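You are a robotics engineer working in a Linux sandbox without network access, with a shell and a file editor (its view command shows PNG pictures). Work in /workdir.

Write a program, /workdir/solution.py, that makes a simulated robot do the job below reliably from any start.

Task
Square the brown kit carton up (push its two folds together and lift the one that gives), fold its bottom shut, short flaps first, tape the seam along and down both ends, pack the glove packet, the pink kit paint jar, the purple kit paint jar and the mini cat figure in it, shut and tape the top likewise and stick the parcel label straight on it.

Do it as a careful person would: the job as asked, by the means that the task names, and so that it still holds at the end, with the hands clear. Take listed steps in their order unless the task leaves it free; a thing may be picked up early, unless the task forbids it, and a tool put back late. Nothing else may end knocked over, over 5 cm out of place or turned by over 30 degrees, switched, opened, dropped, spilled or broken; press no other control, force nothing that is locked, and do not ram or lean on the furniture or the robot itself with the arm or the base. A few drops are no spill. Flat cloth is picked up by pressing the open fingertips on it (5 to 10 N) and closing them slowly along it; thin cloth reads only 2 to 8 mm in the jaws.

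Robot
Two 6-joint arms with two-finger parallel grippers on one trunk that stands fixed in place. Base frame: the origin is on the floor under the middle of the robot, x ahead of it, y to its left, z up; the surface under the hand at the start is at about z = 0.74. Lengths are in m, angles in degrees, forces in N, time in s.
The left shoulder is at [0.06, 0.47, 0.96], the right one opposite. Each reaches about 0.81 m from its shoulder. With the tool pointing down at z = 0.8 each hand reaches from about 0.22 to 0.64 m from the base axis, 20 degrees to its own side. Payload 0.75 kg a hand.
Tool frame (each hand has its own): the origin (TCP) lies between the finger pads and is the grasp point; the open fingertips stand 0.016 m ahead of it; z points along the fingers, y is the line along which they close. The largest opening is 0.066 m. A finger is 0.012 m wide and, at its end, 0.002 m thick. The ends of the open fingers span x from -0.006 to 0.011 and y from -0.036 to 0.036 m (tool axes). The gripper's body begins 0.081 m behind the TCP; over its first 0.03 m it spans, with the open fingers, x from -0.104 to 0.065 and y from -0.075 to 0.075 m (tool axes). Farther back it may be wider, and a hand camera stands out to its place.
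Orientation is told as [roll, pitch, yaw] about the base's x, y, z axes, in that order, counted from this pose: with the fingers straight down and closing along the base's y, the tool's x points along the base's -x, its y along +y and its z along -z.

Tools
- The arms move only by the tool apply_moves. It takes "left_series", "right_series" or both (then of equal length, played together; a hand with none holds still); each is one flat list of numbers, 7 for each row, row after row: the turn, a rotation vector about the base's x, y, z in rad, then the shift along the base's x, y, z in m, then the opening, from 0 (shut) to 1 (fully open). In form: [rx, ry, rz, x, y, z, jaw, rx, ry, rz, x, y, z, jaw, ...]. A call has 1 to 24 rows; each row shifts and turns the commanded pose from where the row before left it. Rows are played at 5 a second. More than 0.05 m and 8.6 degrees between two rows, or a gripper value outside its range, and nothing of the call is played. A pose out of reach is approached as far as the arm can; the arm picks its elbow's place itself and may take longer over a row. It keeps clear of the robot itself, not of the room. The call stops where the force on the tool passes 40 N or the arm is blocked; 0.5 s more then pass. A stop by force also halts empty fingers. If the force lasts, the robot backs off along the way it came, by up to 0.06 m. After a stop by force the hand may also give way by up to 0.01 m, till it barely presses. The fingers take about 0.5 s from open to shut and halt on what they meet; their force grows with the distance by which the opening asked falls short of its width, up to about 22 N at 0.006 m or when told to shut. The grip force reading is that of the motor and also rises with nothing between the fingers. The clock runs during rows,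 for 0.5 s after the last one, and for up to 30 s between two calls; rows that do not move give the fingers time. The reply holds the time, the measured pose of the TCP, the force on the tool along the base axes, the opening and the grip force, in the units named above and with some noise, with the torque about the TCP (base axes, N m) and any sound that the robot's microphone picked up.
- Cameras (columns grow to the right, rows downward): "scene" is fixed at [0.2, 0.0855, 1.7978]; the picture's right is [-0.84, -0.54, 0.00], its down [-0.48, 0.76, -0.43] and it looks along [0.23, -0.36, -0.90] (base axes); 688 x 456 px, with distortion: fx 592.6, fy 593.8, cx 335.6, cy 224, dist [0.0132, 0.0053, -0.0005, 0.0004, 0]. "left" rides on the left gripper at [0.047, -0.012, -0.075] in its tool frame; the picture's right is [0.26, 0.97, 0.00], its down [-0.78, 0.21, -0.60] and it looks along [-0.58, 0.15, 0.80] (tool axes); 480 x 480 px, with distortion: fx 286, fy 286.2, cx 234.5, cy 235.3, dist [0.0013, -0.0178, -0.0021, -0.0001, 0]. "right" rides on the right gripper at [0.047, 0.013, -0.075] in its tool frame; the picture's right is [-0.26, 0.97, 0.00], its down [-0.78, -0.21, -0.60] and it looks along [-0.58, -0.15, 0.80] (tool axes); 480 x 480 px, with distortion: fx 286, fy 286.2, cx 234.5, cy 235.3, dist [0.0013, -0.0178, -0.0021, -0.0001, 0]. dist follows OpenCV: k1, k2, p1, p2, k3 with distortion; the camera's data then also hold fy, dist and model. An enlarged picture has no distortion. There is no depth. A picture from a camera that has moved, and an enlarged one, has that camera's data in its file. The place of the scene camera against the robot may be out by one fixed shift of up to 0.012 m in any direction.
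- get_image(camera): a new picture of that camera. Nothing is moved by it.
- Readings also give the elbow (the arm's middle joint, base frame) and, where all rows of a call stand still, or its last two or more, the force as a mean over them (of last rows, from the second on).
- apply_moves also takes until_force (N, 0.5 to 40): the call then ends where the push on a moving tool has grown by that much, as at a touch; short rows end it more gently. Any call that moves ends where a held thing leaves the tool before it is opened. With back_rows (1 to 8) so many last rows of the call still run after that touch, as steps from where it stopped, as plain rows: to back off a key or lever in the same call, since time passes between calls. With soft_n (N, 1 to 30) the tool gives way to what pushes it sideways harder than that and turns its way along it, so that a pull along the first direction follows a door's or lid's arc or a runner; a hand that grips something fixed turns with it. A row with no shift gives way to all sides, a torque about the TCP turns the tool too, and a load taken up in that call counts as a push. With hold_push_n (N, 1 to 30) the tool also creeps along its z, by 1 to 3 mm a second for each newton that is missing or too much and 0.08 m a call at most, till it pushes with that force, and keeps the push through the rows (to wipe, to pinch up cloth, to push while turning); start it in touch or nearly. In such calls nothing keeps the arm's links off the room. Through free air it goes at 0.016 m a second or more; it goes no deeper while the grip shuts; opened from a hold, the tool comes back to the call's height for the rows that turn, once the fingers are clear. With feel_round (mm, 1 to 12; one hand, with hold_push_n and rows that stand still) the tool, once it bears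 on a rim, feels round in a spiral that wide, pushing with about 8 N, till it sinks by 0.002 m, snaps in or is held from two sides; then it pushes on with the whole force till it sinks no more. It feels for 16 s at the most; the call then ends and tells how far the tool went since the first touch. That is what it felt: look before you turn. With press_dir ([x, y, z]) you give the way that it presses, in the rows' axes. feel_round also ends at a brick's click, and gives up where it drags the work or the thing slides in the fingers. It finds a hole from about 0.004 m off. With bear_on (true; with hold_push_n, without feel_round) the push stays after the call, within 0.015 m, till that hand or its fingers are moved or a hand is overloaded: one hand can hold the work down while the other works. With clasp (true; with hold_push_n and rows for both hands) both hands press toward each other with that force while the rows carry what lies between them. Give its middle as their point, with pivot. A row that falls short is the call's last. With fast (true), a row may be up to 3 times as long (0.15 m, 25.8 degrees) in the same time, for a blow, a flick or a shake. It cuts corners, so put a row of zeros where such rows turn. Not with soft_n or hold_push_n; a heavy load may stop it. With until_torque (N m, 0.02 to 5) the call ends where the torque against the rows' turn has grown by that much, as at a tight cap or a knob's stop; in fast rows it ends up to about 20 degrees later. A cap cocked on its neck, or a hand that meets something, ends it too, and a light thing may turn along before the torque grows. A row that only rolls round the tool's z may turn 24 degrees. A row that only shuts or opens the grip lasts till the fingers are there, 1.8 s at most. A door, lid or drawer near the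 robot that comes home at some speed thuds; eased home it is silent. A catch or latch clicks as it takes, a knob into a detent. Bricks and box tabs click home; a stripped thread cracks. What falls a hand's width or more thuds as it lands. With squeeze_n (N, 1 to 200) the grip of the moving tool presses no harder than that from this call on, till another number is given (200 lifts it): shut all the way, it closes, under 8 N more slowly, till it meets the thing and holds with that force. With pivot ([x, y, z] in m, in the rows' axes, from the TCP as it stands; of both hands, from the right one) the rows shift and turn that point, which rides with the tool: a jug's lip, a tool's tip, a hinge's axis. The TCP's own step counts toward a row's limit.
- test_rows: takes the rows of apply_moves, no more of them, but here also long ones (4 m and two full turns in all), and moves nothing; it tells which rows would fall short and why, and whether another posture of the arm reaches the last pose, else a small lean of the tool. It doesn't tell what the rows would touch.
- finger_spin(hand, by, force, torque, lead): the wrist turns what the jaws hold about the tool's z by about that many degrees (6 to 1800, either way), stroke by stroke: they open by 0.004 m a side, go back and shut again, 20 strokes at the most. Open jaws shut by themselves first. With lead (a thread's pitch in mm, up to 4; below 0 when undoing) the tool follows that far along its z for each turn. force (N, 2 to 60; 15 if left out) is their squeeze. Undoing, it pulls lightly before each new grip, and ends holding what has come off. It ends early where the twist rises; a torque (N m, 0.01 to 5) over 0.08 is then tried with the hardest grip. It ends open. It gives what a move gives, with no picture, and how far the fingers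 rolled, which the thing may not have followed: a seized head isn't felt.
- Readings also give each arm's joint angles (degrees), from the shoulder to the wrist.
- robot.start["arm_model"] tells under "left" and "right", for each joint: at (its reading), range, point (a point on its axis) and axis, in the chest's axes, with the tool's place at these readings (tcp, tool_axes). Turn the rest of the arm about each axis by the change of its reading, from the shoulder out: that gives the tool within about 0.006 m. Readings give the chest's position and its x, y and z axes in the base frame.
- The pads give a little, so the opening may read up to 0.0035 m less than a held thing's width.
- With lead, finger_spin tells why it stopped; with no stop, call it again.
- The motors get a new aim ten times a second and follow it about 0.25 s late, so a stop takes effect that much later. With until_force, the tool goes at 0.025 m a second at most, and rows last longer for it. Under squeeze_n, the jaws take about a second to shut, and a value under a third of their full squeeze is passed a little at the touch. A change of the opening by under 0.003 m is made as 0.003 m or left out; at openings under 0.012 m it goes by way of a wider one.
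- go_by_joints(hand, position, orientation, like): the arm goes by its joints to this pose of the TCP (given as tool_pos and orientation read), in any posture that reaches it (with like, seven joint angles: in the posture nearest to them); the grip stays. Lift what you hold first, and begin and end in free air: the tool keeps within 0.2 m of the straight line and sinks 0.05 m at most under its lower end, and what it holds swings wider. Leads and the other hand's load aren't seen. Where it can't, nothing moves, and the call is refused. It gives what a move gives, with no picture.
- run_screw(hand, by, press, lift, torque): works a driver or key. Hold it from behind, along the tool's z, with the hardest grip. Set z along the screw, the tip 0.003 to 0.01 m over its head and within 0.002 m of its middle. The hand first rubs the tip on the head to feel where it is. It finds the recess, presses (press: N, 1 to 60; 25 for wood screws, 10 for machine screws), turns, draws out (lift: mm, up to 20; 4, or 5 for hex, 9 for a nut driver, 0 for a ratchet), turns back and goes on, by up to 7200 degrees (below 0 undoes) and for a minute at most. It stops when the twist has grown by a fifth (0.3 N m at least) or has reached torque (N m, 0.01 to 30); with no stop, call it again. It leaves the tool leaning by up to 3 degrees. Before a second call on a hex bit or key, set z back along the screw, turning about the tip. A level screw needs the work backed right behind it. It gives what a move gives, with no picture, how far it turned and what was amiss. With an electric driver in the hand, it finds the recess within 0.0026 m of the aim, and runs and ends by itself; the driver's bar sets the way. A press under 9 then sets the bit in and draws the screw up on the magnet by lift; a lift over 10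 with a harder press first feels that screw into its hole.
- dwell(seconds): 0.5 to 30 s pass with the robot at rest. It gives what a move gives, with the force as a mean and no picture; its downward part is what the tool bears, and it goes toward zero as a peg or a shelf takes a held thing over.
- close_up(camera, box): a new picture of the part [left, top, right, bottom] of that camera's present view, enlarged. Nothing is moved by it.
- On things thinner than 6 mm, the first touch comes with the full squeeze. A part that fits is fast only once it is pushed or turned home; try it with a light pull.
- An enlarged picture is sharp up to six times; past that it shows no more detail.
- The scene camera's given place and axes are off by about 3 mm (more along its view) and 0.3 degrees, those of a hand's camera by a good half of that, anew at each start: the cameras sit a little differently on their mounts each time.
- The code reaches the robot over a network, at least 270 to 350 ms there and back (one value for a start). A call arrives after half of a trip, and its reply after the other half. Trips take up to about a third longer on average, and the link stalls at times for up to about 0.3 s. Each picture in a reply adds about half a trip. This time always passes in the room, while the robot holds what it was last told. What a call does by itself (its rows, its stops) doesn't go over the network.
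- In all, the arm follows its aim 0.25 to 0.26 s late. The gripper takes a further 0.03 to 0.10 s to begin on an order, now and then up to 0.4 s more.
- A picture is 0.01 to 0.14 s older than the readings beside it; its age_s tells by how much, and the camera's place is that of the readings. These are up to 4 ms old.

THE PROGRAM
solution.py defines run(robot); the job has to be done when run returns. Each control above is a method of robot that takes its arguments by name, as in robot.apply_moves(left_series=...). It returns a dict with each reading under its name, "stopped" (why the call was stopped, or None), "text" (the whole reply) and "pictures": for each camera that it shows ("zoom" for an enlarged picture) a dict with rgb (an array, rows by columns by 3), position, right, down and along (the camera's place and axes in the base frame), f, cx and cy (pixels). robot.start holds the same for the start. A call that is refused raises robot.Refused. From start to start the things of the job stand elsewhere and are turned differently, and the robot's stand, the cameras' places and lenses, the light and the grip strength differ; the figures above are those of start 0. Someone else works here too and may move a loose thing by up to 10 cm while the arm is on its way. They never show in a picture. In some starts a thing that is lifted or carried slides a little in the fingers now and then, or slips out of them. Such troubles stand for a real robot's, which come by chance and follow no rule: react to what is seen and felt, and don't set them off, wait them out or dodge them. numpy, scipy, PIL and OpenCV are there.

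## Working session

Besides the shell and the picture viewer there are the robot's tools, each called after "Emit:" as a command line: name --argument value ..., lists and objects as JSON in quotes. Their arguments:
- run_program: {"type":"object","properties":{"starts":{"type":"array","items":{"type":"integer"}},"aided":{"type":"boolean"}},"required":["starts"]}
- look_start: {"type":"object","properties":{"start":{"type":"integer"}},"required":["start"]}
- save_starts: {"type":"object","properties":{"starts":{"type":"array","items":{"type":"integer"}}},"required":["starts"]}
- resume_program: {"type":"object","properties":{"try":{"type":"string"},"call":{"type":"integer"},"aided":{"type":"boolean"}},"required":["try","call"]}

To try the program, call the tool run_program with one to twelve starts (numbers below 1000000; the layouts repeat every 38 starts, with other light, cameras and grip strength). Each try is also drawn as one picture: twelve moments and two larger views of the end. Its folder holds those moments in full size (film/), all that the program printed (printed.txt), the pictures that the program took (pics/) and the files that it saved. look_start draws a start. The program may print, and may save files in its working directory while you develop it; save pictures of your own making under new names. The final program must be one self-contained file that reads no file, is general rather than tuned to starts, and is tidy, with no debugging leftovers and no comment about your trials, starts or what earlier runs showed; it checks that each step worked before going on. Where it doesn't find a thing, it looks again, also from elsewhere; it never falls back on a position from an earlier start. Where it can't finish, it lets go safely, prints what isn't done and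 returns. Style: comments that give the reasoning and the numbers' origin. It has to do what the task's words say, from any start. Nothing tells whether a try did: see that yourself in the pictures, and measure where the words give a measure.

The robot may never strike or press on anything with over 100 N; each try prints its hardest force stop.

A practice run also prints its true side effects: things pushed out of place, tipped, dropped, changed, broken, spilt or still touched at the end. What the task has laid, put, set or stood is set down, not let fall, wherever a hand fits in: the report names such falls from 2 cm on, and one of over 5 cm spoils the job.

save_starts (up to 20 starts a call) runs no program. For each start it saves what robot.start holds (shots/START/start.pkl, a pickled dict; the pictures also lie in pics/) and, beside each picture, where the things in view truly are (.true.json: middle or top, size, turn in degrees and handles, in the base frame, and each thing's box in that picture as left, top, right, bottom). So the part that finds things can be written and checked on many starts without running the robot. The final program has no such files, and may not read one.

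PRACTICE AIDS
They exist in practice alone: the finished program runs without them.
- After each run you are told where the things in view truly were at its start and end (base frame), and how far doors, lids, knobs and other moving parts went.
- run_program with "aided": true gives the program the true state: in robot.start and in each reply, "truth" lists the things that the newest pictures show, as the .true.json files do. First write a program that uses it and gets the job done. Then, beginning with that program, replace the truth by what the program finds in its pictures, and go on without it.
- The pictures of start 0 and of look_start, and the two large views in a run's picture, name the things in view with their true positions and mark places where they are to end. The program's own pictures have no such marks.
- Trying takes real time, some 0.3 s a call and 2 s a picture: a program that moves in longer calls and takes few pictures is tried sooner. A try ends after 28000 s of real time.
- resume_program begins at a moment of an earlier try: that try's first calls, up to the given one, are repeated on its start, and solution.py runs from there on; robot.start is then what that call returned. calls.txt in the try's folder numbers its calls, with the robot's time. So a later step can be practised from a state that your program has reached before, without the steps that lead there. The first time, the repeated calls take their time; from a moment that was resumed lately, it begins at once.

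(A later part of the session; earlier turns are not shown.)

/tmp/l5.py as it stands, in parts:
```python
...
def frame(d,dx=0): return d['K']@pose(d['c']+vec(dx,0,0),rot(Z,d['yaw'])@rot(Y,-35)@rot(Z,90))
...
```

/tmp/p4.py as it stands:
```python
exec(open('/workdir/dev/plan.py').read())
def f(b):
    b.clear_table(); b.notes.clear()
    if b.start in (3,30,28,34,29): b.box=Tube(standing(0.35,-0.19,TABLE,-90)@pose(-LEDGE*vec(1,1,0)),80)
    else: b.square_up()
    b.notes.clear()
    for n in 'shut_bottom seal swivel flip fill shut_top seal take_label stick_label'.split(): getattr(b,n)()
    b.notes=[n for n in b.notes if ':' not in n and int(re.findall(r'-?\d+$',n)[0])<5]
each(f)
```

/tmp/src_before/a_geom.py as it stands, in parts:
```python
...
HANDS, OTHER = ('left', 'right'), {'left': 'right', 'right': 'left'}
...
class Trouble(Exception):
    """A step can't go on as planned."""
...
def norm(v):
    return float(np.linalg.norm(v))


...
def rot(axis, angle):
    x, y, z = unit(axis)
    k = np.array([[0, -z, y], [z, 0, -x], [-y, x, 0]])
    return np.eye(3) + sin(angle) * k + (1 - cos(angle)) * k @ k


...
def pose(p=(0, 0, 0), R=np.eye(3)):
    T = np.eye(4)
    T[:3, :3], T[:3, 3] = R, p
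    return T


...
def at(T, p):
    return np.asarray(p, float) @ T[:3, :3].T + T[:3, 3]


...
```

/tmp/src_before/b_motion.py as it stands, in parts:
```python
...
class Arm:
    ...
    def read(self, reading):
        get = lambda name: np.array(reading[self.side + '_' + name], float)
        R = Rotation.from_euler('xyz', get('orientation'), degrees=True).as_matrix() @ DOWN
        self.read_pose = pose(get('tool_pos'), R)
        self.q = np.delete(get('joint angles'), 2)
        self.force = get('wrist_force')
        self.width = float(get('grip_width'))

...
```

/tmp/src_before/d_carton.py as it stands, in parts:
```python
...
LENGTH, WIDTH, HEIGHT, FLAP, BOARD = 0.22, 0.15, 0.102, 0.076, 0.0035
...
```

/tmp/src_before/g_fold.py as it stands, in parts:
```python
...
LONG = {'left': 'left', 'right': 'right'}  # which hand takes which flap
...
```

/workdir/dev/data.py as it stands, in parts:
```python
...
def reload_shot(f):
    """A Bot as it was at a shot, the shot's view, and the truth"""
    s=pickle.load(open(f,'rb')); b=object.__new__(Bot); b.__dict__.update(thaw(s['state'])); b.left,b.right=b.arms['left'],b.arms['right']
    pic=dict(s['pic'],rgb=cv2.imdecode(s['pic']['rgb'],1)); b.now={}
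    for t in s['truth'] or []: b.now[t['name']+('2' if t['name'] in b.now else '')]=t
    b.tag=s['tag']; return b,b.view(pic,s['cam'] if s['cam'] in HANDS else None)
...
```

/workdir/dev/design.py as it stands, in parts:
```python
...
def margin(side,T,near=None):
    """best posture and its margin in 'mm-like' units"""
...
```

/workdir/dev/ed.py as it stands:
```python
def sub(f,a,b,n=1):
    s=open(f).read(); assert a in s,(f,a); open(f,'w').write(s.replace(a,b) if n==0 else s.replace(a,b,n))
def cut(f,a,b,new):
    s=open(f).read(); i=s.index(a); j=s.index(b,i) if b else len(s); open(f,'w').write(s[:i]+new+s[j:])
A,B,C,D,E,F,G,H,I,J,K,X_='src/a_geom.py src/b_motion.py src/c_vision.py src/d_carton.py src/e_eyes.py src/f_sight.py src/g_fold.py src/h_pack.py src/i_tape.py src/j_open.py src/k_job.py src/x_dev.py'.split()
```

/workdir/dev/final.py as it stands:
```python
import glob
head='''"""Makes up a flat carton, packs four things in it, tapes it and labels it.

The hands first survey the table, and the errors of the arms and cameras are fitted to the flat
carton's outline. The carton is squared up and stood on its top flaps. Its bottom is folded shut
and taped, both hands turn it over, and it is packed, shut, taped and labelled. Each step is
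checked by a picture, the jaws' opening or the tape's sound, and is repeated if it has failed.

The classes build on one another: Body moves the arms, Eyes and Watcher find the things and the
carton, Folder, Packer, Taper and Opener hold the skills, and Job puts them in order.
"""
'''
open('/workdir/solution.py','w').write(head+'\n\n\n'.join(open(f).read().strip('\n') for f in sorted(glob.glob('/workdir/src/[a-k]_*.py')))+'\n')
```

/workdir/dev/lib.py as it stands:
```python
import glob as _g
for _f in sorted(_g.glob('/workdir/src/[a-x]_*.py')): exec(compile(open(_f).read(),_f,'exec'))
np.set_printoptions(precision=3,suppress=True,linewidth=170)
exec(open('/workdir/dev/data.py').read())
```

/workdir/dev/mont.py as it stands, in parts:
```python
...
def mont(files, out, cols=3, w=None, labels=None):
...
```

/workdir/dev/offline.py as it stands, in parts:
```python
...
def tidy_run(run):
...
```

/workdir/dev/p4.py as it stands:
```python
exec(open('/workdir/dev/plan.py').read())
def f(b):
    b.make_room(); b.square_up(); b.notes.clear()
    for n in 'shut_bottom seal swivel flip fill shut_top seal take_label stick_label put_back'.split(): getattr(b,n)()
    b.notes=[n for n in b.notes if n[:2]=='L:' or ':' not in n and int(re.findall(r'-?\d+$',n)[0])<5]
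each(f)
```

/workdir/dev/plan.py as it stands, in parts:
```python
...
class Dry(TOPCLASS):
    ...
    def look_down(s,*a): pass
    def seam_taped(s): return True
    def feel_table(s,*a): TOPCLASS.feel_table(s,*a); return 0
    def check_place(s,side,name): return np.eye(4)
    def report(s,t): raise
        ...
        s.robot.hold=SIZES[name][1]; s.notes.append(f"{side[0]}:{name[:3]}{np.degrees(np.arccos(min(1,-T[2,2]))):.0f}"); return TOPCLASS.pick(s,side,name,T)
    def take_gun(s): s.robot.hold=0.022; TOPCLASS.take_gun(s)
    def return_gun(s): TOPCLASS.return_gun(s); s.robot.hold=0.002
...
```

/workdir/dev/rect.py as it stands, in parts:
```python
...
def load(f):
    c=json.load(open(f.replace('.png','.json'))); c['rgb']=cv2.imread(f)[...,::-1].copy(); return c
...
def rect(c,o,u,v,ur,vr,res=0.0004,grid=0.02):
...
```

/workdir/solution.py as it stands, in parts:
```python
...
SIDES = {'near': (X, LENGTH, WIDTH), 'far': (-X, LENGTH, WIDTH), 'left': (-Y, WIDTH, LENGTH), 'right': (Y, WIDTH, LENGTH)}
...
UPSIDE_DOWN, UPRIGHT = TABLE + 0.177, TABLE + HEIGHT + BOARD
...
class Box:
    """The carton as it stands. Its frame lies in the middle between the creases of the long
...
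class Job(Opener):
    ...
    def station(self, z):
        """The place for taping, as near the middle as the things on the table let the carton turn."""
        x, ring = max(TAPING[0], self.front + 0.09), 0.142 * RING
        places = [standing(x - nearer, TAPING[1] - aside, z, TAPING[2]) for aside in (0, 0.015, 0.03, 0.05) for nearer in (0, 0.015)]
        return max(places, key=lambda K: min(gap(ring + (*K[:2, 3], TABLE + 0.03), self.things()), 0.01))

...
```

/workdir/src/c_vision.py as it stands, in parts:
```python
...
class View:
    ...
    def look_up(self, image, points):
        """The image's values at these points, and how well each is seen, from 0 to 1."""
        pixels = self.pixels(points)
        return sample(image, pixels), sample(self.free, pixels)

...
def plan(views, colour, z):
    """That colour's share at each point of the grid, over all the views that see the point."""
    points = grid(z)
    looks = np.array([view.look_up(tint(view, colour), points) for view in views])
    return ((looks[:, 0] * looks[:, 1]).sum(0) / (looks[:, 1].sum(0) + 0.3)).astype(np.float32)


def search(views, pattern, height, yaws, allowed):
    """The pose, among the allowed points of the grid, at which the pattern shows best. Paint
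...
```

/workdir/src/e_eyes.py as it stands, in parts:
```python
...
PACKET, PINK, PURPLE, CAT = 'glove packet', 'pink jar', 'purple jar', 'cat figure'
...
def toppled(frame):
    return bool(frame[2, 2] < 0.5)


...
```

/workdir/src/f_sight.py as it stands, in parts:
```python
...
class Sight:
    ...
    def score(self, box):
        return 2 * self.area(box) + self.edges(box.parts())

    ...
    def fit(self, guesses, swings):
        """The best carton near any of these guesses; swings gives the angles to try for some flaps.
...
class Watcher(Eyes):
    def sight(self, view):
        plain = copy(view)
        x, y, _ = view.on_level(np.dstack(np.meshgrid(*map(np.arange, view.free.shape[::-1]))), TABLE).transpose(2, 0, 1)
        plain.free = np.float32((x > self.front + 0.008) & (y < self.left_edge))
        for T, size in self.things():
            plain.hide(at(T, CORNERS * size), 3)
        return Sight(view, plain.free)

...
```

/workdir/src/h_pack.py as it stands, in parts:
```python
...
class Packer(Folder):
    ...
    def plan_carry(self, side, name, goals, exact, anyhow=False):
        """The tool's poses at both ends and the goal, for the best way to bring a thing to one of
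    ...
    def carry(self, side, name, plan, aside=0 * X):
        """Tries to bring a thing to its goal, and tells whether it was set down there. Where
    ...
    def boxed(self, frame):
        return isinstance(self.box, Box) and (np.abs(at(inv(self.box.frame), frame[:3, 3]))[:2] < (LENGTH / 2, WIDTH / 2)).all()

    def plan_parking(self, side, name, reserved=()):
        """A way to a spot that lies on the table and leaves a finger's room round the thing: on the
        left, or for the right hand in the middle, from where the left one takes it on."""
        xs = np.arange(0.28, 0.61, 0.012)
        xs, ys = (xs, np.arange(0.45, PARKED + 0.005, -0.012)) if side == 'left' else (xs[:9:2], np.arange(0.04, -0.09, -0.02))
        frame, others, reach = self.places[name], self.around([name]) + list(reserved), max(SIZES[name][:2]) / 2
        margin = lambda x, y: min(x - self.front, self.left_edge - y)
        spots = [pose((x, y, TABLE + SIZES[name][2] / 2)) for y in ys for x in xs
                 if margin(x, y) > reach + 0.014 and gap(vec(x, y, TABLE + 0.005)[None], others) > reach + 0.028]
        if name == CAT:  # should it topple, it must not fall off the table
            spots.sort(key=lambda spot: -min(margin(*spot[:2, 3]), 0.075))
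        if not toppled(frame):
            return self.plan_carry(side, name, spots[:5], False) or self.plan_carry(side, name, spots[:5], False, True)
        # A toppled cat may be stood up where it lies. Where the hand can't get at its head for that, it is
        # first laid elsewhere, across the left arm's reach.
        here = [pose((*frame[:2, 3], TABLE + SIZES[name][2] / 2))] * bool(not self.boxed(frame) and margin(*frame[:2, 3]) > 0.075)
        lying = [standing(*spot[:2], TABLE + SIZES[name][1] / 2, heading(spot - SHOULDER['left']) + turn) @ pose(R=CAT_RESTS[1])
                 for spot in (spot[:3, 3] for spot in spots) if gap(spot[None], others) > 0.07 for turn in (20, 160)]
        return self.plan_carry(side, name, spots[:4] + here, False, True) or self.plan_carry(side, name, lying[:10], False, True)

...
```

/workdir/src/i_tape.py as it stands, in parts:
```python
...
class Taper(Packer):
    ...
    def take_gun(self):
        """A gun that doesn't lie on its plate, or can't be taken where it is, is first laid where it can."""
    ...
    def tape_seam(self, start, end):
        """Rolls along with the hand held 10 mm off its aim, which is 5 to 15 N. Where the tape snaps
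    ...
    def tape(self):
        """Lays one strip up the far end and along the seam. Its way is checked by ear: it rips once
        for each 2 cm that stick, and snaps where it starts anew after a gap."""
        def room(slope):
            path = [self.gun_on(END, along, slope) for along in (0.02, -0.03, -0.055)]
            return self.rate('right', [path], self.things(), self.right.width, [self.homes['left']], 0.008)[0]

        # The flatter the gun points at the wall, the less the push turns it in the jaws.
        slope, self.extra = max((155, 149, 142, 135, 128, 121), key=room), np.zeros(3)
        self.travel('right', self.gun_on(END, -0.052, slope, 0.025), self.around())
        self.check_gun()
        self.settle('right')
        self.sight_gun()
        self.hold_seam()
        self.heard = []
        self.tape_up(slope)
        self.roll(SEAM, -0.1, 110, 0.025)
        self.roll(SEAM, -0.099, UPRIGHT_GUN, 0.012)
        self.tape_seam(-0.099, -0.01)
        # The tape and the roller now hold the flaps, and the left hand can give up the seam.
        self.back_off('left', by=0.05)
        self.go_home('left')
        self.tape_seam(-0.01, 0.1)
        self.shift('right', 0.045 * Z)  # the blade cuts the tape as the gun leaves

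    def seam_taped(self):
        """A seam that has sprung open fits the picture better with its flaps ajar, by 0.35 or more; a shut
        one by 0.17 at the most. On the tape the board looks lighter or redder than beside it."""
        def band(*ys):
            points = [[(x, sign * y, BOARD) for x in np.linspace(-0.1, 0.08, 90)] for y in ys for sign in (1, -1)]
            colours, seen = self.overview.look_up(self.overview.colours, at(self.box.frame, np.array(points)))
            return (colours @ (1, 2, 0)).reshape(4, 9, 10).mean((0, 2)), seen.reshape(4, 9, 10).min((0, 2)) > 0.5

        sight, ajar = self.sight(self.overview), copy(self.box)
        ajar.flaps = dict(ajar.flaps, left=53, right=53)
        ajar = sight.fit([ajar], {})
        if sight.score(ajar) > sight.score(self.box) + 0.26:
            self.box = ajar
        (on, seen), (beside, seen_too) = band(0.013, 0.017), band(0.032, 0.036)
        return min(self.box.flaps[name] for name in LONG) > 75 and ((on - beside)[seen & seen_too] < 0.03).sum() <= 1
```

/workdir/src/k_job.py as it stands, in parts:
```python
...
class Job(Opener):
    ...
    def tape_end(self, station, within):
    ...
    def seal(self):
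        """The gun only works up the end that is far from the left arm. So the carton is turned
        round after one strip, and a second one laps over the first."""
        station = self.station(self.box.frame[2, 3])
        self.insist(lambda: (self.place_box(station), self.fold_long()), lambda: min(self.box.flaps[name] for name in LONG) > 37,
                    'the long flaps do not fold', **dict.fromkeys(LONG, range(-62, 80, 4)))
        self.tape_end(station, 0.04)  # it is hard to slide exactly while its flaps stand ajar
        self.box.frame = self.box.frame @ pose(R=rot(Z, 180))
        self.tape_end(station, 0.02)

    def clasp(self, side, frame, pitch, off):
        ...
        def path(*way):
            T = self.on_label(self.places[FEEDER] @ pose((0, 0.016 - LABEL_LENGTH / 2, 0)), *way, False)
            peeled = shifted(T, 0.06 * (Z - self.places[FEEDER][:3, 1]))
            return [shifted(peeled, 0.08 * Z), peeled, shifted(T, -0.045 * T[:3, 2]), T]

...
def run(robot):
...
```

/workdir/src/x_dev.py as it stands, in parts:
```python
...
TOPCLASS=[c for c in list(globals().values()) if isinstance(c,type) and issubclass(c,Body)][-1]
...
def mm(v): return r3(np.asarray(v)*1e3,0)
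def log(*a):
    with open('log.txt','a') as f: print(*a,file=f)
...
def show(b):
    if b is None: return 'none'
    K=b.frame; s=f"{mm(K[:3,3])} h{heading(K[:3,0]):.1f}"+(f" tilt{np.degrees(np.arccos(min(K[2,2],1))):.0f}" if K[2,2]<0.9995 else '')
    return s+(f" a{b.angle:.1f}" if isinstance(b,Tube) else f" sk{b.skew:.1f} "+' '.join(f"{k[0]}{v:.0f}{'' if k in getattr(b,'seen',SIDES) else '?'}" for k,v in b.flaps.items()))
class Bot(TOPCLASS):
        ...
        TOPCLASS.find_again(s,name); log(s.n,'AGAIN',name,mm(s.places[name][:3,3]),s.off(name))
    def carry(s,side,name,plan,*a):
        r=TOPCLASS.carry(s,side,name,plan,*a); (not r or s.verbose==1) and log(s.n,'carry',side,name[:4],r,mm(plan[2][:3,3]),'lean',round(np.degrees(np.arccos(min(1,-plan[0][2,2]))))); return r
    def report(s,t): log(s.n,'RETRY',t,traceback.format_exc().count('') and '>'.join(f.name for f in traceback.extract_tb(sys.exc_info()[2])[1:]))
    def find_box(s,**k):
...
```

```bash
cd /workdir; cat > dev/t_ends.py <<'E'
exec(open('/workdir/dev/lib.py').read())
from multiprocessing import Pool
def one(run):
    out=[]
    ns=[int(l.split()[0]) for l in open(run+'/log.txt') if len(l.split())>1 and l.split()[1]=='tape_end']
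    for n in ns:
        f=f'{run}/shot_{n:04d}.pkl'
        if not os.path.exists(f): continue
        b,v=reload_shot(f)
        if v.side: continue
        b.box=b.sight(v).fit([b.box],{}); 
        xs=np.arange(0.083,0.112,0.002)
        def band(sx,*ys):
            P_=[[(sx*x,s*y,BOARD) for x in xs] for y in ys for s in (1,-1)]
            c,seen=v.look_up(v.colours,at(b.box.frame,np.array(P_))); return (c@(1,2,0)).mean(0)
        pr=lambda sx:' '.join(f'{x*100:3.0f}' for x in band(sx,0.008,0.013)-band(sx,0.032,0.036))
        out.append(f"{run[-12:]} {n:4d} near {pr(1)} | far {pr(-1)}")
    return out
runs=sorted(glob.glob('/workdir/runs/130_*')+glob.glob('/workdir/runs/128_*'))
with Pool(2) as p:
    for o in p.imap(one,runs):
        for l in o: print(l,flush=True)
E
time OMP_NUM_THREADS=1 timeout 280 python3 dev/t_ends.py
```

```text
128_start234  390 near  14  13  15  16  16  15  14  13  10   7   6   4   2   5   7 | far  15  15  15  15  15  16  20  27  35  36  26  11   7  11   9
128_start234  488 near  14  14  15  15  15  15  15  14  14  14  13  18  42  71  60 | far  17  16  16  15  12   9   6   4   2   3   5   3  -2  -6  -8
128_start234  542 near  15  14  15  16  16  14  14  14  13  13  13  13  23  54  74 | far  16  15  14  12   9   7   5   3   2   4   4   1  -3  -6  -8
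128_start234  621 near  15  14  13  13  15  15  15  16  15  14  14  14  15  26  57 | far  17  17  16  16  17  18  19  23  29  32  25  10   2   4   4
128_start234 1135 near  15  15  15  16  16  15  16  16  14  15  15  15  25  58  65 | far  15  16  16  16  16  16  18  19  20  21  21  12   7  14  19
128_start234 1224 near  14  14  13  12  14  14  14  15  15  14  14  14  19  47  70 | far  15  14  15  15  15  16  16  18  19  20  20  19  16  12   6
128_start234 1276 near  15  15  14  15  15  14  15  15  14  15  15  14  17  39  71 | far  17  16  15  14  14  15  17  17  18  19  18  17  15  12   7
128_start234 1329 near  13  14  13  13  14  14  14  14  15  15  15  14  19  44  73 | far  16  16  15  14  13  14  16  18  20  21  21  20  16  11   6
128_start234 1385 near  15  14  13  13  12  13  15  15  15  14  15  15  19  41  69 | far  16  15  15  15  15  15  17  18  19  20  21  20  17  12   7
128_start237  392 near  41  39  38  37  33  29  26  27  26  23  17  16  17  17  17 | far  28  22  10  14  18  25  54  66  64  61  57  51  45  41  35
128_start237  449 near  47  43  41  41  37  31  27  27  28  23  17  18  18  18  17 | far  30  24  10  12  15  23  50  66  65  64  60  53  45  40  38
128_start237  506 near  47  44  40  38  37  34  30  29  29  25  19  18  20  20  20 | far  27  13  10  14  15  35  58  62  61  58  55  49  45  41  37
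128_start237  581 near  39  38  37  36  33  29  26  25  23  19  16  17  17  17  17 | far  29  26  14  13  18  22  52  71  67  63  57  52  49  44  39
128_start244  395 near  29  29  28  28  29  29  28  29  30  29  27  43  38  36  39 | far  19  19  18  18  19  18  17  18  18  16  20  23  25   6 -23
128_start244  522 near  27  28  28  27  27  28  27  26  27  28  27  43  37  35  39 | far  20  19  19  21  20  19  20  21  19  17  21  24  27  13 -23
128_start244  921 near  27  27  28  27  27  17  14  14   6   1   0   1   1   1   1 | far  18  18  18  19  19  18  17  17  18  19  21  23  18 -20  -4
128_start244 1063 near  25  26  26  26  27  27  27  27  27  27  28  44  37  33  35 | far  17  18  17  17  18  18  18  18  18  19  23  24  22 -10  -8
128_start246  396 near  20  20  19  19  20  19  19  20  21  19  21  27  27  30  26 | far  23  24  24  23  24  24  23  22  24  24  25  30  30  29  32
128_start246  523 near  18  19  18  18  18  19  18  17  18  17  18  24  25  28  18 | far  27  26  25  26  27  25  25  27  26  24  27  33  32  30  31
128_start247  535 near  26  27  27  26  27  24  15  13   8   2   1   1   2   0   2 | far  19  18  17  18  19  18  19  19  17  20  26  26  15 -14   7
128_start247  660 near  23  24  25  25  25  26  26  26  26  26  26  35  48  39  49 | far  18  18  19  20  20  19  21  21  19  19  23  26  22  -6  -4
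128_start247 1101 near  25  25  25  25  25  27  26  26  26  26  26  42  48  39  36 | far  19  19  18  18  17  17  18  18  18  20  22  22  10 -15   4
128_start247 1228 near  24  25  26  26  26  26  27  27  27  26  26  42  45  37  41 | far  20  19  19  19  19  18  19  18  18  20  23  24  15 -14   5multiprocessing.pool.RemoteTraceback: 
"""
Traceback (most recent call last):
  File "/workdir/dev/t_ends.py", line 5, in one
    ns=[int(l.split()[0]) for l in open(run+'/log.txt') if len(l.split())>1 and l.split()[1]=='tape_end']
                                   ~~~~^^^^^^^^^^^^^^^^
FileNotFoundError: [Errno 2] No such file or directory: '/workdir/runs/128_start248/log.txt'
"""

The above exception was the direct cause of the following exception:

Traceback (most recent call last):
  File "/workdir/dev/t_ends.py", line 21, in <module>
    for o in p.imap(one,runs):
             ~~~~~~^^^^^^^^^^
FileNotFoundError: [Errno 2] No such file or directory: '/workdir/runs/128_start248/log.txt'

real	0m18.000s
user	0m29.624s
sys	0m0.643s
```

```bash
cd /workdir; cat > dev/t_ends.py <<'E'
exec(open('/workdir/dev/lib.py').read())
from multiprocessing import Pool
def one(run):
    out=[]
    if not os.path.exists(run+'/log.txt'): return out
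    L=[l for l in open(run+'/log.txt')]; good=0; cnt=0
    for l in L:
        w=l.split()
        if len(w)<2: continue
        if w[1]=='tape': good=' S ' in l and re.search(r',(7[5-9]|8\d|9\d|100)\b',l.split('|')[0].split(' S ')[-1]) is not None
        if w[1] in('seal',): cnt=0
        if w[1]!='tape_end' or not good: continue
        n=int(w[0]); cnt+=1; good=0
        f=f'{run}/shot_{n:04d}.pkl'
        if not os.path.exists(f): continue
        b,v=reload_shot(f)
        if v.side: continue
        b.box=b.sight(v).fit([b.box],{}); 
        def con(xs):
            def band(*ys):
                P_=[[(x,s*y,BOARD) for x in xs] for y in ys for s in (1,-1)]
                c,seen=v.look_up(v.colours,at(b.box.frame,np.array(P_))); return (c@(1,2,0)).mean(),seen.min()
            (a,s1),(c,s2)=band(0.013,0.017),band(0.032,0.036)
            return (a-c)*100 if min(s1,s2)>0.5 else np.nan
        out.append(f"{cnt} {run[-12:]} {n:4d} near {con(np.linspace(0.1,0.105,10)):4.0f} /{con(np.linspace(0.06,0.08,10)):4.0f}  far {con(-np.linspace(0.1,0.105,10)):4.0f} /{con(-np.linspace(0.06,0.08,10)):4.0f}")
    return out
runs=sorted(glob.glob('/workdir/runs/130_*')+glob.glob('/workdir/runs/12[2689]_*'))
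with Pool(2) as p:
    A_=[l for o in p.imap(one,runs) for l in o]
A_.sort(key=lambda l:(l[0]>'1',float(l.split()[4].replace('nan','99'))))
for k in '12':
    print(k,' '.join(l.split('near')[1].split('far')[0].replace(' ','') for l in A_ if (l[0]>'1')==(k=='2')))
print('\n'.join([l for l in A_ if l[0]>'1'][:8]))
E
time OMP_NUM_THREADS=1 timeout 400 python3 dev/t_ends.py
```

```text
1 -1/35 0/28 0/31 -0/33 1/23 1/11 1/26 1/24 1/25 1/22 1/10 1/25 1/28 1/31 6/15 14/14 15/14 16/15 17/14 19/16 19/16 19/16 19/14 19/11 20/17 20/19 21/12 21/10 21/19 22/20 22/19 22/19 22/20 22/10 23/20 23/21 24/13 25/23 25/23 26/11 26/23 27/12 27/26 27/24 28/28 28/28 28/12 28/24 28/29 29/30 29/28 29/23 29/30 29/24 29/27 30/22 30/28 30/26 30/27 31/31 31/27 31/28 31/29 32/31 33/29 33/28 36/33 37/31 37/33
2 11/12 13/13 14/15 15/14 15/14 16/9 17/15 17/10 17/14 18/16 18/11 19/16 19/18 19/15 19/10 20/11 20/12 20/18 21/12 21/19 21/18 21/12 21/18 23/20 23/22 23/22 24/19 24/22 24/22 25/22 26/23 26/27 27/26 27/24 27/27 27/25 27/23 27/23 27/28 28/30 28/27 28/28 28/27 28/25 28/11 28/27 29/22 29/24 29/25 30/30 30/26 30/27 30/27 30/27 30/26 30/30 31/22 31/27 31/26 32/30 32/31 33/27 34/30 35/34 35/32 36/33 36/33 37/31
2 130_start257  652 near   11 /  12  far   15 /  13
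2 129_start234 1078 near   13 /  13  far   20 /  16
2 128_start234  621 near   14 /  15  far   25 /  16
2 129_start234  515 near   15 /  14  far   33 /  16
2 130_start255 1061 near   15 /  14  far   22 /  18
2 130_start220  640 near   16 /   9  far   13 /  10
2 129_start259  696 near   17 /  15  far   24 /  20
2 130_start220 1191 near   17 /  10  far   14 /  11
real	1m40.556s
user	2m43.866s
sys	0m1.936s
```

```bash
cd /workdir; cat runs/1{22,26,28,29,30}_*/log.txt | grep -E "^[0-9]+ tape .* S " | python3 -c "
import sys,re,collections
C=collections.Counter()
for l in sys.stdin:
    s=l.split('|')[0].split(' S ')[-1].strip()
    C[','.join(s.split(',')[-3:])]+=1
for k,v in C.most_common(30): print(v,k)
"; sed -i 's/^print(.\\n.\.join.*/print(sorted(float(l.split("far")[1].split("\/")[0]) for l in A_))/' dev/t_ends.py; sed -i 's/linspace(0.1,0.105,10)/linspace(0.1,0.106,10)/g' dev/t_ends.py; OMP_NUM_THREADS=1 timeout 400 python3 dev/t_ends.py
```

```text
49 66,83,100
45 58,75,92
15 49,66,83
9 58,75,100
7 41,58,75
3 49,66,92
3 
2 49,75,92
2 32,58,75
1 66,92,100
1 49,66,100
1 57,74,91
1 58,83,92
1 41,66,83
1 0/28 0/31 -0/35 -0/33 1/23 1/11 1/26 1/24 1/25 1/22 1/10 1/25 1/28 1/31 6/15 15/14 15/14 17/15 18/14 19/16 20/16 20/16 20/14 20/11 21/17 21/19 22/19 22/12 22/19 23/19 23/20 23/10 24/20 26/13 26/21 26/10 27/20 28/23 28/26 28/24 29/28 29/23 29/12 29/12 29/29 30/28 30/11 30/28 30/23 30/24 31/30 31/28 31/23 31/27 32/22 32/31 32/30 32/24 32/27 32/29 33/27 33/26 33/28 33/28 33/31 35/29 37/33 38/31 38/33
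2 12/12 13/13 14/15 16/14 17/14 17/9 18/16 18/10 18/14 19/16 19/11 19/15 19/10 20/18 20/15 21/18 21/18 22/11 22/12 22/12 22/19 22/12 22/18 25/22 25/22 26/22 27/20 27/27 27/28 28/22 28/27 28/25 28/23 28/23 29/23 29/30 29/27 29/19 29/28 29/27 29/26 29/11 29/27 30/30 30/25 30/24 30/25 30/27 31/22 31/26 31/27 31/27 31/26 31/30 32/22 32/27 32/26 32/24 33/22 33/27 33/31 34/30 36/30 36/34 36/32 37/33 37/33 39/31
[11.0, 12.0, 13.0, 13.0, 13.0, 13.0, 14.0, 15.0, 15.0, 15.0, 16.0, 17.0, 17.0, 17.0, 17.0, 18.0, 18.0, 18.0, 19.0, 19.0, 19.0, 19.0, 19.0, 19.0, 20.0, 20.0, 20.0, 20.0, 20.0, 20.0, 21.0, 21.0, 21.0, 21.0, 21.0, 21.0, 22.0, 22.0, 22.0, 22.0, 22.0, 22.0, 22.0, 22.0, 22.0, 22.0, 22.0, 23.0, 23.0, 23.0, 23.0, 23.0, 23.0, 23.0, 23.0, 23.0, 23.0, 23.0, 23.0, 23.0, 23.0, 23.0, 23.0, 24.0, 24.0, 24.0, 24.0, 24.0, 24.0, 24.0, 25.0, 25.0, 25.0, 25.0, 25.0, 25.0, 25.0, 25.0, 25.0, 25.0, 25.0, 26.0, 26.0, 26.0, 26.0, 26.0, 26.0, 26.0, 26.0, 26.0, 26.0, 26.0, 26.0, 26.0, 27.0, 27.0, 27.0, 27.0, 27.0, 27.0, 27.0, 27.0, 27.0, 27.0, 27.0, 27.0, 28.0, 28.0, 28.0, 28.0, 28.0, 28.0, 28.0, 28.0, 28.0, 28.0, 28.0, 28.0, 28.0, 28.0, 29.0, 29.0, 29.0, 29.0, 29.0, 29.0, 29.0, 30.0, 30.0, 30.0, 30.0, 31.0, 32.0, 33.0, 33.0, 33.0, 34.0]
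```

```bash
cd /workdir; python3 - <<'E'
exec(open('dev/ed.py').read())
sub(I,"self.tape_seam(-0.01, 0.1)","self.tape_seam(-0.01, 0.078)  # the last 2 to 4 cm stay bare, which marks the end that is still to do")
cut(I,"    def seam_taped(self):",None,'''    def bare(self, first, last):
        """Whether this stretch of the seam is seen to lack tape. On the tape the board looks
        lighter or redder than beside it, by 0.1 or more."""
        def band(*ys):
            points = [[(x, sign * y, BOARD) for x in np.linspace(first, last, 10)] for y in ys for sign in (1, -1)]
            colours, seen = self.overview.look_up(self.overview.colours, at(self.box.frame, np.array(points)))
            return (colours @ (1, 2, 0)).mean() if seen.min() > 0.5 else np.nan

        return band(0.013, 0.017) - band(0.032, 0.036) < 0.03

    def seam_taped(self):
        """Whether the strip holds, from the far edge on. A seam that has sprung open fits the picture
        better with its flaps ajar, by 0.35 or more; a shut one by 0.17 at the most."""
        sight, ajar = self.sight(self.overview), copy(self.box)
        ajar.flaps = dict(ajar.flaps, left=53, right=53)
        ajar = sight.fit([ajar], {})
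        if sight.score(ajar) > sight.score(self.box) + 0.26:
            self.box = ajar
        gaps = sum(self.bare(x, x + 0.018) for x in np.arange(-0.1, 0.05, 0.02))
        return min(self.box.flaps[name] for name in LONG) > 75 and gaps <= 1 and not self.bare(-0.106, -0.1)

''')
sub(K,'''        self.box.frame = self.box.frame @ pose(R=rot(Z, 180))
        self.tape_end(station, 0.02)
''','''        # It looks alike from both ends, so after a slip or a push the same end may come to the gun again.
        for _ in range(3):
            self.box.frame = self.box.frame @ pose(R=rot(Z, 180))
            self.tape_end(station, 0.02)
            if not self.bare(0.1, 0.106):
                return
        raise Trouble('the tape does not reach both ends')
''')
sub(H,'''        if name == CAT:  # should it topple, it must not fall off the table
            spots.sort(key=lambda spot: -min(margin(*spot[:2, 3]), 0.075))
        if not toppled(frame):
            return self.plan_carry(side, name, spots[:5], False) or self.plan_carry(side, name, spots[:5], False, True)
''','''        # The cat must not fall off the table: it reaches 0.075 m out if it topples, and tumbles on if it slips.
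        inner, spots = (sorted(spots, key=lambda spot: -min(margin(*spot[:2, 3]), keep * (name == CAT))) for keep in (0.13, 0.075))
        if not toppled(frame):
            tries = [(inner, False)] * (name == CAT) + [(spots, False), (spots, True)]
            return next(filter(None, (self.plan_carry(side, name, goals[:5], False, anyhow) for goals, anyhow in tries)), None)
''')
sub('dev/plan.py',"    def seam_taped(s): return True\n","    def seam_taped(s): return True\n    def bare(s,*a): return False\n")
sub('dev/plan.py',"    def take_gun(s)","    def carry(s,side,name,plan,*a):\n        g=plan[2][:2,3]; name==CAT and not s.boxed(plan[2]) and s.notes.append(f'L:CAT{mm(s.places[name][:2,3])}>{mm(g)}m{min(g[0]-s.front,s.left_edge-g[1])*1e3:.0f}'.replace(' ','')); return TOPCLASS.carry(s,side,name,plan,*a)\n    def take_gun(s)")
E
sed -i 's/b.notes.clear()/b.notes=[n for n in b.notes if n[:2]=="L:"]/' dev/p4.py; tail -c 300 src/i_tape.py | cat -A | tail -4; time OMP_NUM_THREADS=1 timeout 570 python3 dev/p4.py > v/p4.txt 2>&1; cut -c1-220 v/p4.txt
```

```text
            self.box = ajar$
        gaps = sum(self.bare(x, x + 0.018) for x in np.arange(-0.1, 0.05, 0.02))$
        return min(self.box.flaps[name] for name in LONG) > 75 and gaps <= 1 and not self.bare(-0.106, -0.1)$
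$
0 L:CAT[365,-4]>[436,234]m138 L:(1, -20)  [718 calls 3492 rows 30s]
1 L:CAT[491,69]>[568,294]m126 L:(1, 20)  [681 calls 3539 rows 21s]
2 L:CAT[541,87]>[532,378]m138 L:(-1, -20)  [684 calls 3319 rows 31s]
3 L:CAT[351,68]>[364,282]m134 L:(-1, -20)  [738 calls 3620 rows 41s]
4 L:CAT[316,18]>[364,306]m140 L:(1, -20)  [685 calls 3370 rows 23s]
5 L:(1, -20)  [678 calls 3329 rows 24s]
6 L:(-1, -20)  [640 calls 3095 rows 35s]
7 L:CAT[375,24]>[424,282]m136 L:(1, -20)  [719 calls 3538 rows 29s]
8 L:CAT[544,-41]>[352,0]m76 L:CAT[352,0]>[460,234]m130 L:(-1, -20)  [715 calls 3450 rows 24s]
9 L:CAT[407,45]>[412,330]m134 L:(-1, -20)  [690 calls 3354 rows 25s]
10 L:CAT[475,86]>[460,282]m138 L:(1, -20)  [704 calls 3422 rows 22s]
11 L:CAT[279,1]>[412,282]m134 L:(1, -20)  [672 calls 3292 rows 34s]
12 L:CAT[530,12]>[580,330]m86 L:(1, -20)  [676 calls 3257 rows 21s]
13 L:CAT[320,-10]>[448,378]m142 L:(1, -20)  [678 calls 3340 rows 19s]
14 L:CAT[309,100]>[412,282]m134 L:(1, -20)  [700 calls 3719 rows 25s]
15 L:CAT[633,-126]>[352,0]m80 L:CAT[352,0]>[424,282]m134 L:(-1, -20)  [695 calls 3387 rows 21s]
16 L:(-1, -20)  [681 calls 3404 rows 24s]
17 L:(-1, -40)  [696 calls 3538 rows 35s]
18 L:CAT[475,11]>[484,342]m130 L:(1, -20)  [678 calls 3359 rows 25s]
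19 L:(1, -20)  [704 calls 3385 rows 20s]
20 L:CAT[475,25]>[424,378]m138 L:(1, -20)  [670 calls 3304 rows 24s]
21 L:(1, -20)  [669 calls 3349 rows 30s]
22 L:(-1, -20)  [658 calls 3174 rows 28s]
23 L:CAT[478,164]>[508,330]m134 L:(1, -20)  [683 calls 3305 rows 25s]
24 L:CAT[425,-25]>[496,282]m82 L:(1, -20)  [711 calls 3536 rows 22s]
25 L:(1, -20)  [667 calls 3261 rows 22s]
26 L:CAT[414,-57]>[412,390]m78 L:(1, -20)  [663 calls 3229 rows 22s]
27 L:(-1, -20)  [678 calls 3245 rows 25s]
28 L:(1, -20)  [704 calls 3531 rows 93s]
29 L:CAT[384,-18]>[520,330]m134 L:(1, -20)  [708 calls 3558 rows 49s]
30 L:CAT[515,-133]>[376,-80]m148 L:CAT[376,-80]>[532,282]m86 L:(-1, 20)  [713 calls 3446 rows 41s]
31 L:CAT[490,-60]>[532,282]m82 L:(-1, -20)  [721 calls 3551 rows 42s]
32 L:CAT[537,-126]>[352,0]m128 L:CAT[352,0]>[448,234]m134 L:(1, -20)  [735 calls 4043 rows 38s]
33 L:(-1, -20)  [720 calls 3505 rows 28s]
real	9m30.015s
user	0m0.401s
sys	0m0.051s
```

Emit:
save_starts --starts '[286]'

```text
shots/286: start.pkl, pics/000_scene.true.json, pics/000_right.true.json, pics/000_left.true.json
```

```bash
cd /workdir; cat > dev/t_ends2.py <<'E'
exec(open('/workdir/dev/lib.py').read())
from multiprocessing import Pool
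def one(run):
    out=[]
    for f in sorted(glob.glob(run+'/shot_*.pkl')):
        s=pickle.load(open(f,'rb'))
        if s['cam'] not in HANDS or not ('hand' in s['tag']) : continue
        b,v=reload_shot(f)
        if not isinstance(b.box,Box) or min(b.box.flaps[n] for n in LONG)<75 or 'label' in s['tag']: continue
        v.scale=v.K[0,0]/norm(v.T[:3,3]-b.box.frame[:3,3])/1.2
        b.box=b.sight(v).fit([b.box],{}); b.overview=v
        out.append(f"{run[-8:]} {f[-8:-4]} {s['tag'][-40:]} far {b.bare(-.106,-.1):d} near {b.bare(.1,.106):d} taped {TOPCLASS.seam_taped(b)}")
    return out
with Pool(2) as p:
    for o in p.imap(one,sorted(glob.glob('/workdir/runs/130_*'))):
        for l in o: print(l,flush=True)
E
time OMP_NUM_THREADS=1 timeout 200 python3 dev/t_ends2.py
```

```text
start220 0677 swivel>insist>look_from_hand>look_round far 0 near 0 taped True
start220 1071 sist>place_box>look_from_hand>look_round far 0 near 0 taped True
start220 1188 ape_end>insist>look_from_hand>look_round far 0 near 0 taped True
start255 0519 swivel>insist>look_from_hand>look_round far 0 near 0 taped True
start255 0964 sist>place_box>look_from_hand>look_round far 0 near 0 taped True
start257 0549 sist>place_box>look_from_hand>look_round far 0 near 0 taped True
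start257 1067 sist>place_box>look_from_hand>look_round far 0 near 0 taped True
start257 1289 ape_end>insist>look_from_hand>look_round far 0 near 0 taped True
start262 0388 sist>place_box>look_from_hand>look_round far 0 near 0 taped True
start262 0939 ape_end>insist>look_from_hand>look_round far 0 near 0 taped True
start262 0985 sist>place_box>look_from_hand>look_round far 0 near 0 taped True
start263 0403 sist>place_box>look_from_hand>look_round far 1 near 0 taped False
start263 0911 ape_end>insist>look_from_hand>look_round far 0 near 0 taped True
start263 0958 sist>place_box>look_from_hand>look_round far 0 near 0 taped True
start264 0555 swivel>insist>look_from_hand>look_round far 0 near 0 taped True
start264 0969 sist>place_box>look_from_hand>look_round far 0 near 0 taped True
start265 0454 ape_end>insist>look_from_hand>look_round far 0 near 0 taped True
start265 1029 ape_end>insist>look_from_hand>look_round far 0 near 0 taped True
start265 1079 sist>place_box>look_from_hand>look_round far 0 near 0 taped True
start266 0455 ape_end>insist>look_from_hand>look_round far 0 near 0 taped True
start266 0970 ape_end>insist>look_from_hand>look_round far 0 near 0 taped True
start266 1018 sist>place_box>look_from_hand>look_round far 0 near 0 taped True
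start267 0443 sist>place_box>look_from_hand>look_round far 1 near 0 taped False
start267 0954 sist>place_box>look_from_hand>look_round far 0 near 0 taped True
start268 0411 sist>place_box>look_from_hand>look_round far 1 near 0 taped False
start268 0906 sist>place_box>look_from_hand>look_round far 0 near 0 taped True
start268 1019 ape_end>insist>look_from_hand>look_round far 0 near 0 taped True
real	0m34.831s
user	1m3.845s
sys	0m0.760s
```

```bash
cd /workdir; cat > dev/t286.py <<'E'
exec(open('/workdir/dev/offline.py').read())
os.chdir('/tmp')
b,view=tidy_run('137_start286')
for n,z in ((408,UPSIDE_DOWN),(601,UPSIDE_DOWN),(967,UPRIGHT),(1097,UPRIGHT)):
    b.box=Box(b.station(z)); b.box.flaps=dict.fromkeys(SIDES,90.); v=view(n); b.box=b.sight(v).fit([b.box],{}); b.overview=v
    print(n,show(b.box),'far bare',b.bare(-.106,-.1),'near bare',b.bare(.1,.106),TOPCLASS.seam_taped(b))
E
OMP_NUM_THREADS=1 timeout 200 python3 dev/t286.py; python3 dev/final.py; wc -l solution.py; diff old/final_137.py solution.py; cp solution.py old/final_142.py; cp -r src old/src_142
```

```text
408 [367, -113, 917] h126.7 sk1.9 n90 f90 l90 r90 far bare False near bare False True
601 [369, -123, 917] h124.8 sk1.3 n90 f90 l90 r90 far bare False near bare False True
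967 [365, -115, 845] h128.4 sk-3.0 n90 f90 l90 r90 far bare False near bare False True
1097 [364, -115, 845] h126.1 sk-2.5 n90 f90 l90 r90 far bare False near bare False True
2741 solution.py
1824,1825c1824,1825
<         if name == CAT:  # should it topple, it must not fall off the table
<             spots.sort(key=lambda spot: -min(margin(*spot[:2, 3]), 0.075))
---
>         # The cat must not fall off the table: it reaches 0.075 m out if it topples, and tumbles on if it slips.
>         inner, spots = (sorted(spots, key=lambda spot: -min(margin(*spot[:2, 3]), keep * (name == CAT))) for keep in (0.13, 0.075))
1827c1827,1828
<             return self.plan_carry(side, name, spots[:5], False) or self.plan_carry(side, name, spots[:5], False, True)
---
>             tries = [(inner, False)] * (name == CAT) + [(spots, False), (spots, True)]
>             return next(filter(None, (self.plan_carry(side, name, goals[:5], False, anyhow) for goals, anyhow in tries)), None)
2170c2171
<         self.tape_seam(-0.01, 0.1)
---
>         self.tape_seam(-0.01, 0.078)  # the last 2 to 4 cm stay bare, which marks the end that is still to do
2173,2175c2174,2176
<     def seam_taped(self):
<         """A seam that has sprung open fits the picture better with its flaps ajar, by 0.35 or more; a shut
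<         one by 0.17 at the most. On the tape the board looks lighter or redder than beside it."""
---
>     def bare(self, first, last):
>         """Whether this stretch of the seam is seen to lack tape. On the tape the board looks
>         lighter or redder than beside it, by 0.1 or more."""
2177c2178
<             points = [[(x, sign * y, BOARD) for x in np.linspace(-0.1, 0.08, 90)] for y in ys for sign in (1, -1)]
---
>             points = [[(x, sign * y, BOARD) for x in np.linspace(first, last, 10)] for y in ys for sign in (1, -1)]
2179c2180,2182
<             return (colours @ (1, 2, 0)).reshape(4, 9, 10).mean((0, 2)), seen.reshape(4, 9, 10).min((0, 2)) > 0.5
---
>             return (colours @ (1, 2, 0)).mean() if seen.min() > 0.5 else np.nan
> 
>         return band(0.013, 0.017) - band(0.032, 0.036) < 0.03
2180a2184,2186
>     def seam_taped(self):
>         """Whether the strip holds, from the far edge on. A seam that has sprung open fits the picture
>         better with its flaps ajar, by 0.35 or more; a shut one by 0.17 at the most."""
2186,2187c2192,2193
<         (on, seen), (beside, seen_too) = band(0.013, 0.017), band(0.032, 0.036)
<         return min(self.box.flaps[name] for name in LONG) > 75 and ((on - beside)[seen & seen_too] < 0.03).sum() <= 1
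---
>         gaps = sum(self.bare(x, x + 0.018) for x in np.arange(-0.1, 0.05, 0.02))
>         return min(self.box.flaps[name] for name in LONG) > 75 and gaps <= 1 and not self.bare(-0.106, -0.1)
2519,2520c2525,2531
<         self.box.frame = self.box.frame @ pose(R=rot(Z, 180))
<         self.tape_end(station, 0.02)
---
>         # It looks alike from both ends, so after a slip or a push the same end may come to the gun again.
>         for _ in range(3):
>             self.box.frame = self.box.frame @ pose(R=rot(Z, 180))
>             self.tape_end(station, 0.02)
>             if not self.bare(0.1, 0.106):
>                 return
>         raise Trouble('the tape does not reach both ends')
```

```bash
cd /workdir; cat > dev/t286.py <<'E'
exec(open('/workdir/dev/offline.py').read())
os.chdir('/tmp')
b,view=tidy_run('137_start286'); ims=[]
for n,z in ((408,UPSIDE_DOWN),(601,UPSIDE_DOWN),(967,UPRIGHT),(1097,UPRIGHT)):
    b.box=Box(b.station(z)); b.box.flaps=dict.fromkeys(SIDES,90.); v=view(n); b.box=b.sight(v).fit([b.box],{}); b.overview=v
    xs=np.arange(0.083,0.112,0.002)
    def band(sx,*ys):
        P_=[[(sx*x,s*y,BOARD) for x in xs] for y in ys for s in (1,-1)]
        c,seen=v.look_up(v.colours,at(b.box.frame,np.array(P_))); return (c@(1,2,0)).mean(0)
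    print(n,' '.join(f'{x*100:3.0f}' for x in band(1,0.013,0.017)-band(1,0.032,0.036)))
    im=rect(v,b.box.frame@pose((0.06,0,0)),BOARD,0.08,480)[0].astype(np.uint8).copy()
    for x in (0.08,0.09,0.1,0.106,0.1135):
        u=int((x-0.06+0.08)/0.16*479); cv2.line(im,(u,0),(u,60),(0,255,0),1); cv2.line(im,(u,420),(u,480),(0,255,0),1)
    ims.append(im)
mont(ims,4,480)
E
OMP_NUM_THREADS=1 timeout 200 python3 dev/t286.py
```

```text
408  12  12  14  12   6   5   6   3  -0  -1   5  24  27  25   9
601  12  12  12  11   6   5   5   2  -1  -0   6  32  69  88  89
967  11  12  11  12  12  11  11  11  13  16  20  37  58  55  53
1097  13  12  13  13  13  11  12  13  13  15  22  40  49  30  48
```

View /workdir/v/a.png

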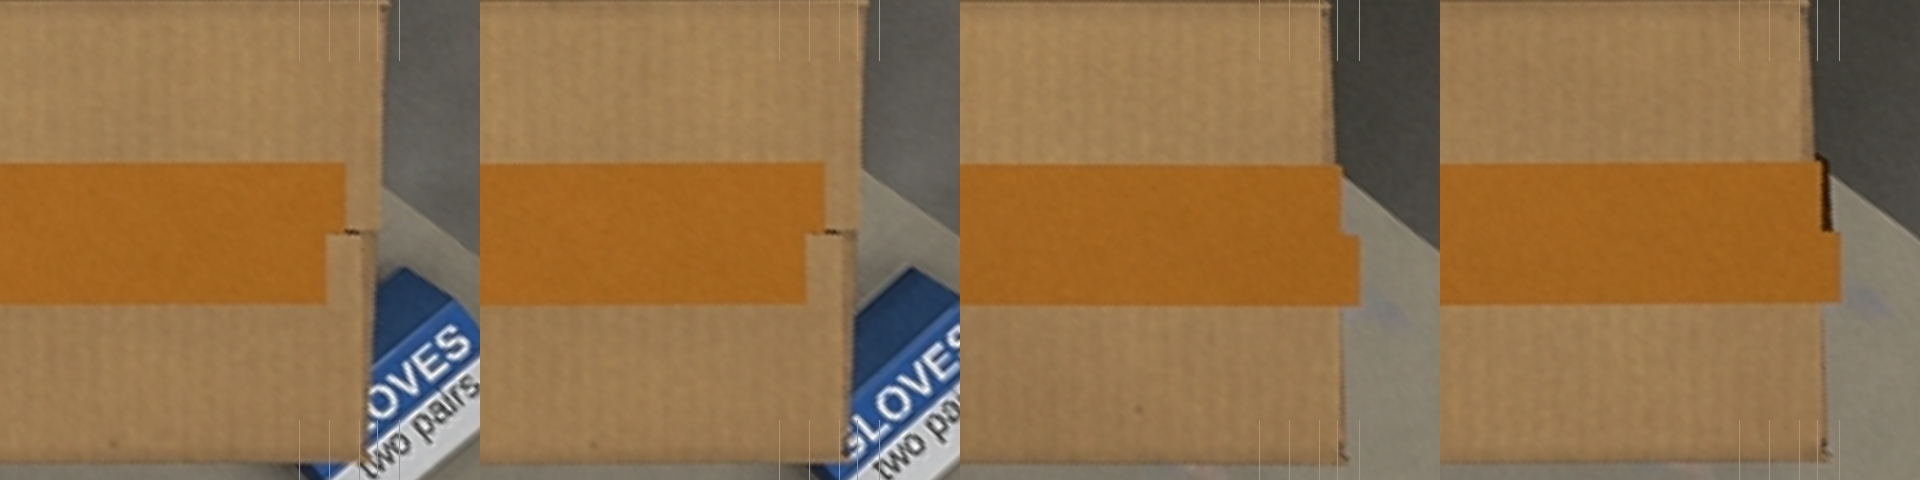

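```bash
cd /workdir; python3 - <<'E'
exec(open('dev/ed.py').read())
sub(I,"self.tape_seam(-0.01, 0.078)  # the last 2 to 4 cm stay bare, which marks the end that is still to do","self.tape_seam(-0.01, 0.064)  # the last 4 cm stay bare, which marks the end that is still to do")
sub(I,"not self.bare(-0.106, -0.1)","not self.bare(-0.102, -0.098)")
sub(K,"self.bare(0.1, 0.106)","self.bare(0.084, 0.098)")
E
cat > dev/t_ends.py <<'E'
exec(open('/workdir/dev/lib.py').read())
from multiprocessing import Pool
def one(run):
    out=[]
    if not os.path.exists(run+'/log.txt'): return out
    good=cnt=0
    for l in open(run+'/log.txt'):
        w=l.split()
        if len(w)<2: continue
        if w[1]=='tape': good=' S ' in l and re.search(r',(7[5-9]|8\d|9\d|100)\b',l.split('|')[0].split(' S ')[-1]) is not None
        if w[1]=='seal': cnt=0
        if w[1]!='tape_end' or not good: continue
        n=int(w[0]); cnt+=1; good=0; f=f'{run}/shot_{n:04d}.pkl'
        if not os.path.exists(f): continue
        b,v=reload_shot(f)
        if v.side: continue
        b.box=b.sight(v).fit([b.box],{})
        def con(a,c):
            def band(*ys):
                P_=[[(x,s*y,BOARD) for x in np.linspace(a,c,10)] for y in ys for s in (1,-1)]
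                k,seen=v.look_up(v.colours,at(b.box.frame,np.array(P_))); return (k@(1,2,0)).mean()
            return round((band(0.013,0.017)-band(0.032,0.036))*100)
        out.append((cnt,con(.084,.098),con(-.102,-.098)))
    return out
with Pool(2) as p: A_=[l for o in p.imap(one,sorted(glob.glob('/workdir/runs/130_*')+glob.glob('/workdir/runs/12[2689]_*'))) for l in o]
print('near after 2nd',sorted(a[1] for a in A_ if a[0]>1)[:12]); print('far',sorted(a[2] for a in A_)[:12],len(A_))
E
OMP_NUM_THREADS=1 timeout 300 python3 dev/t_ends.py; python3 dev/final.py; cp solution.py old/final_142.py; rm -r old/src_142; cp -r src old/src_142
```

```text
near after 2nd [9, 10, 11, 11, 11, 11, 11, 12, 12, 13, 13, 13]
far [10, 11, 11, 11, 11, 11, 11, 12, 12, 12, 12, 12] 137
```

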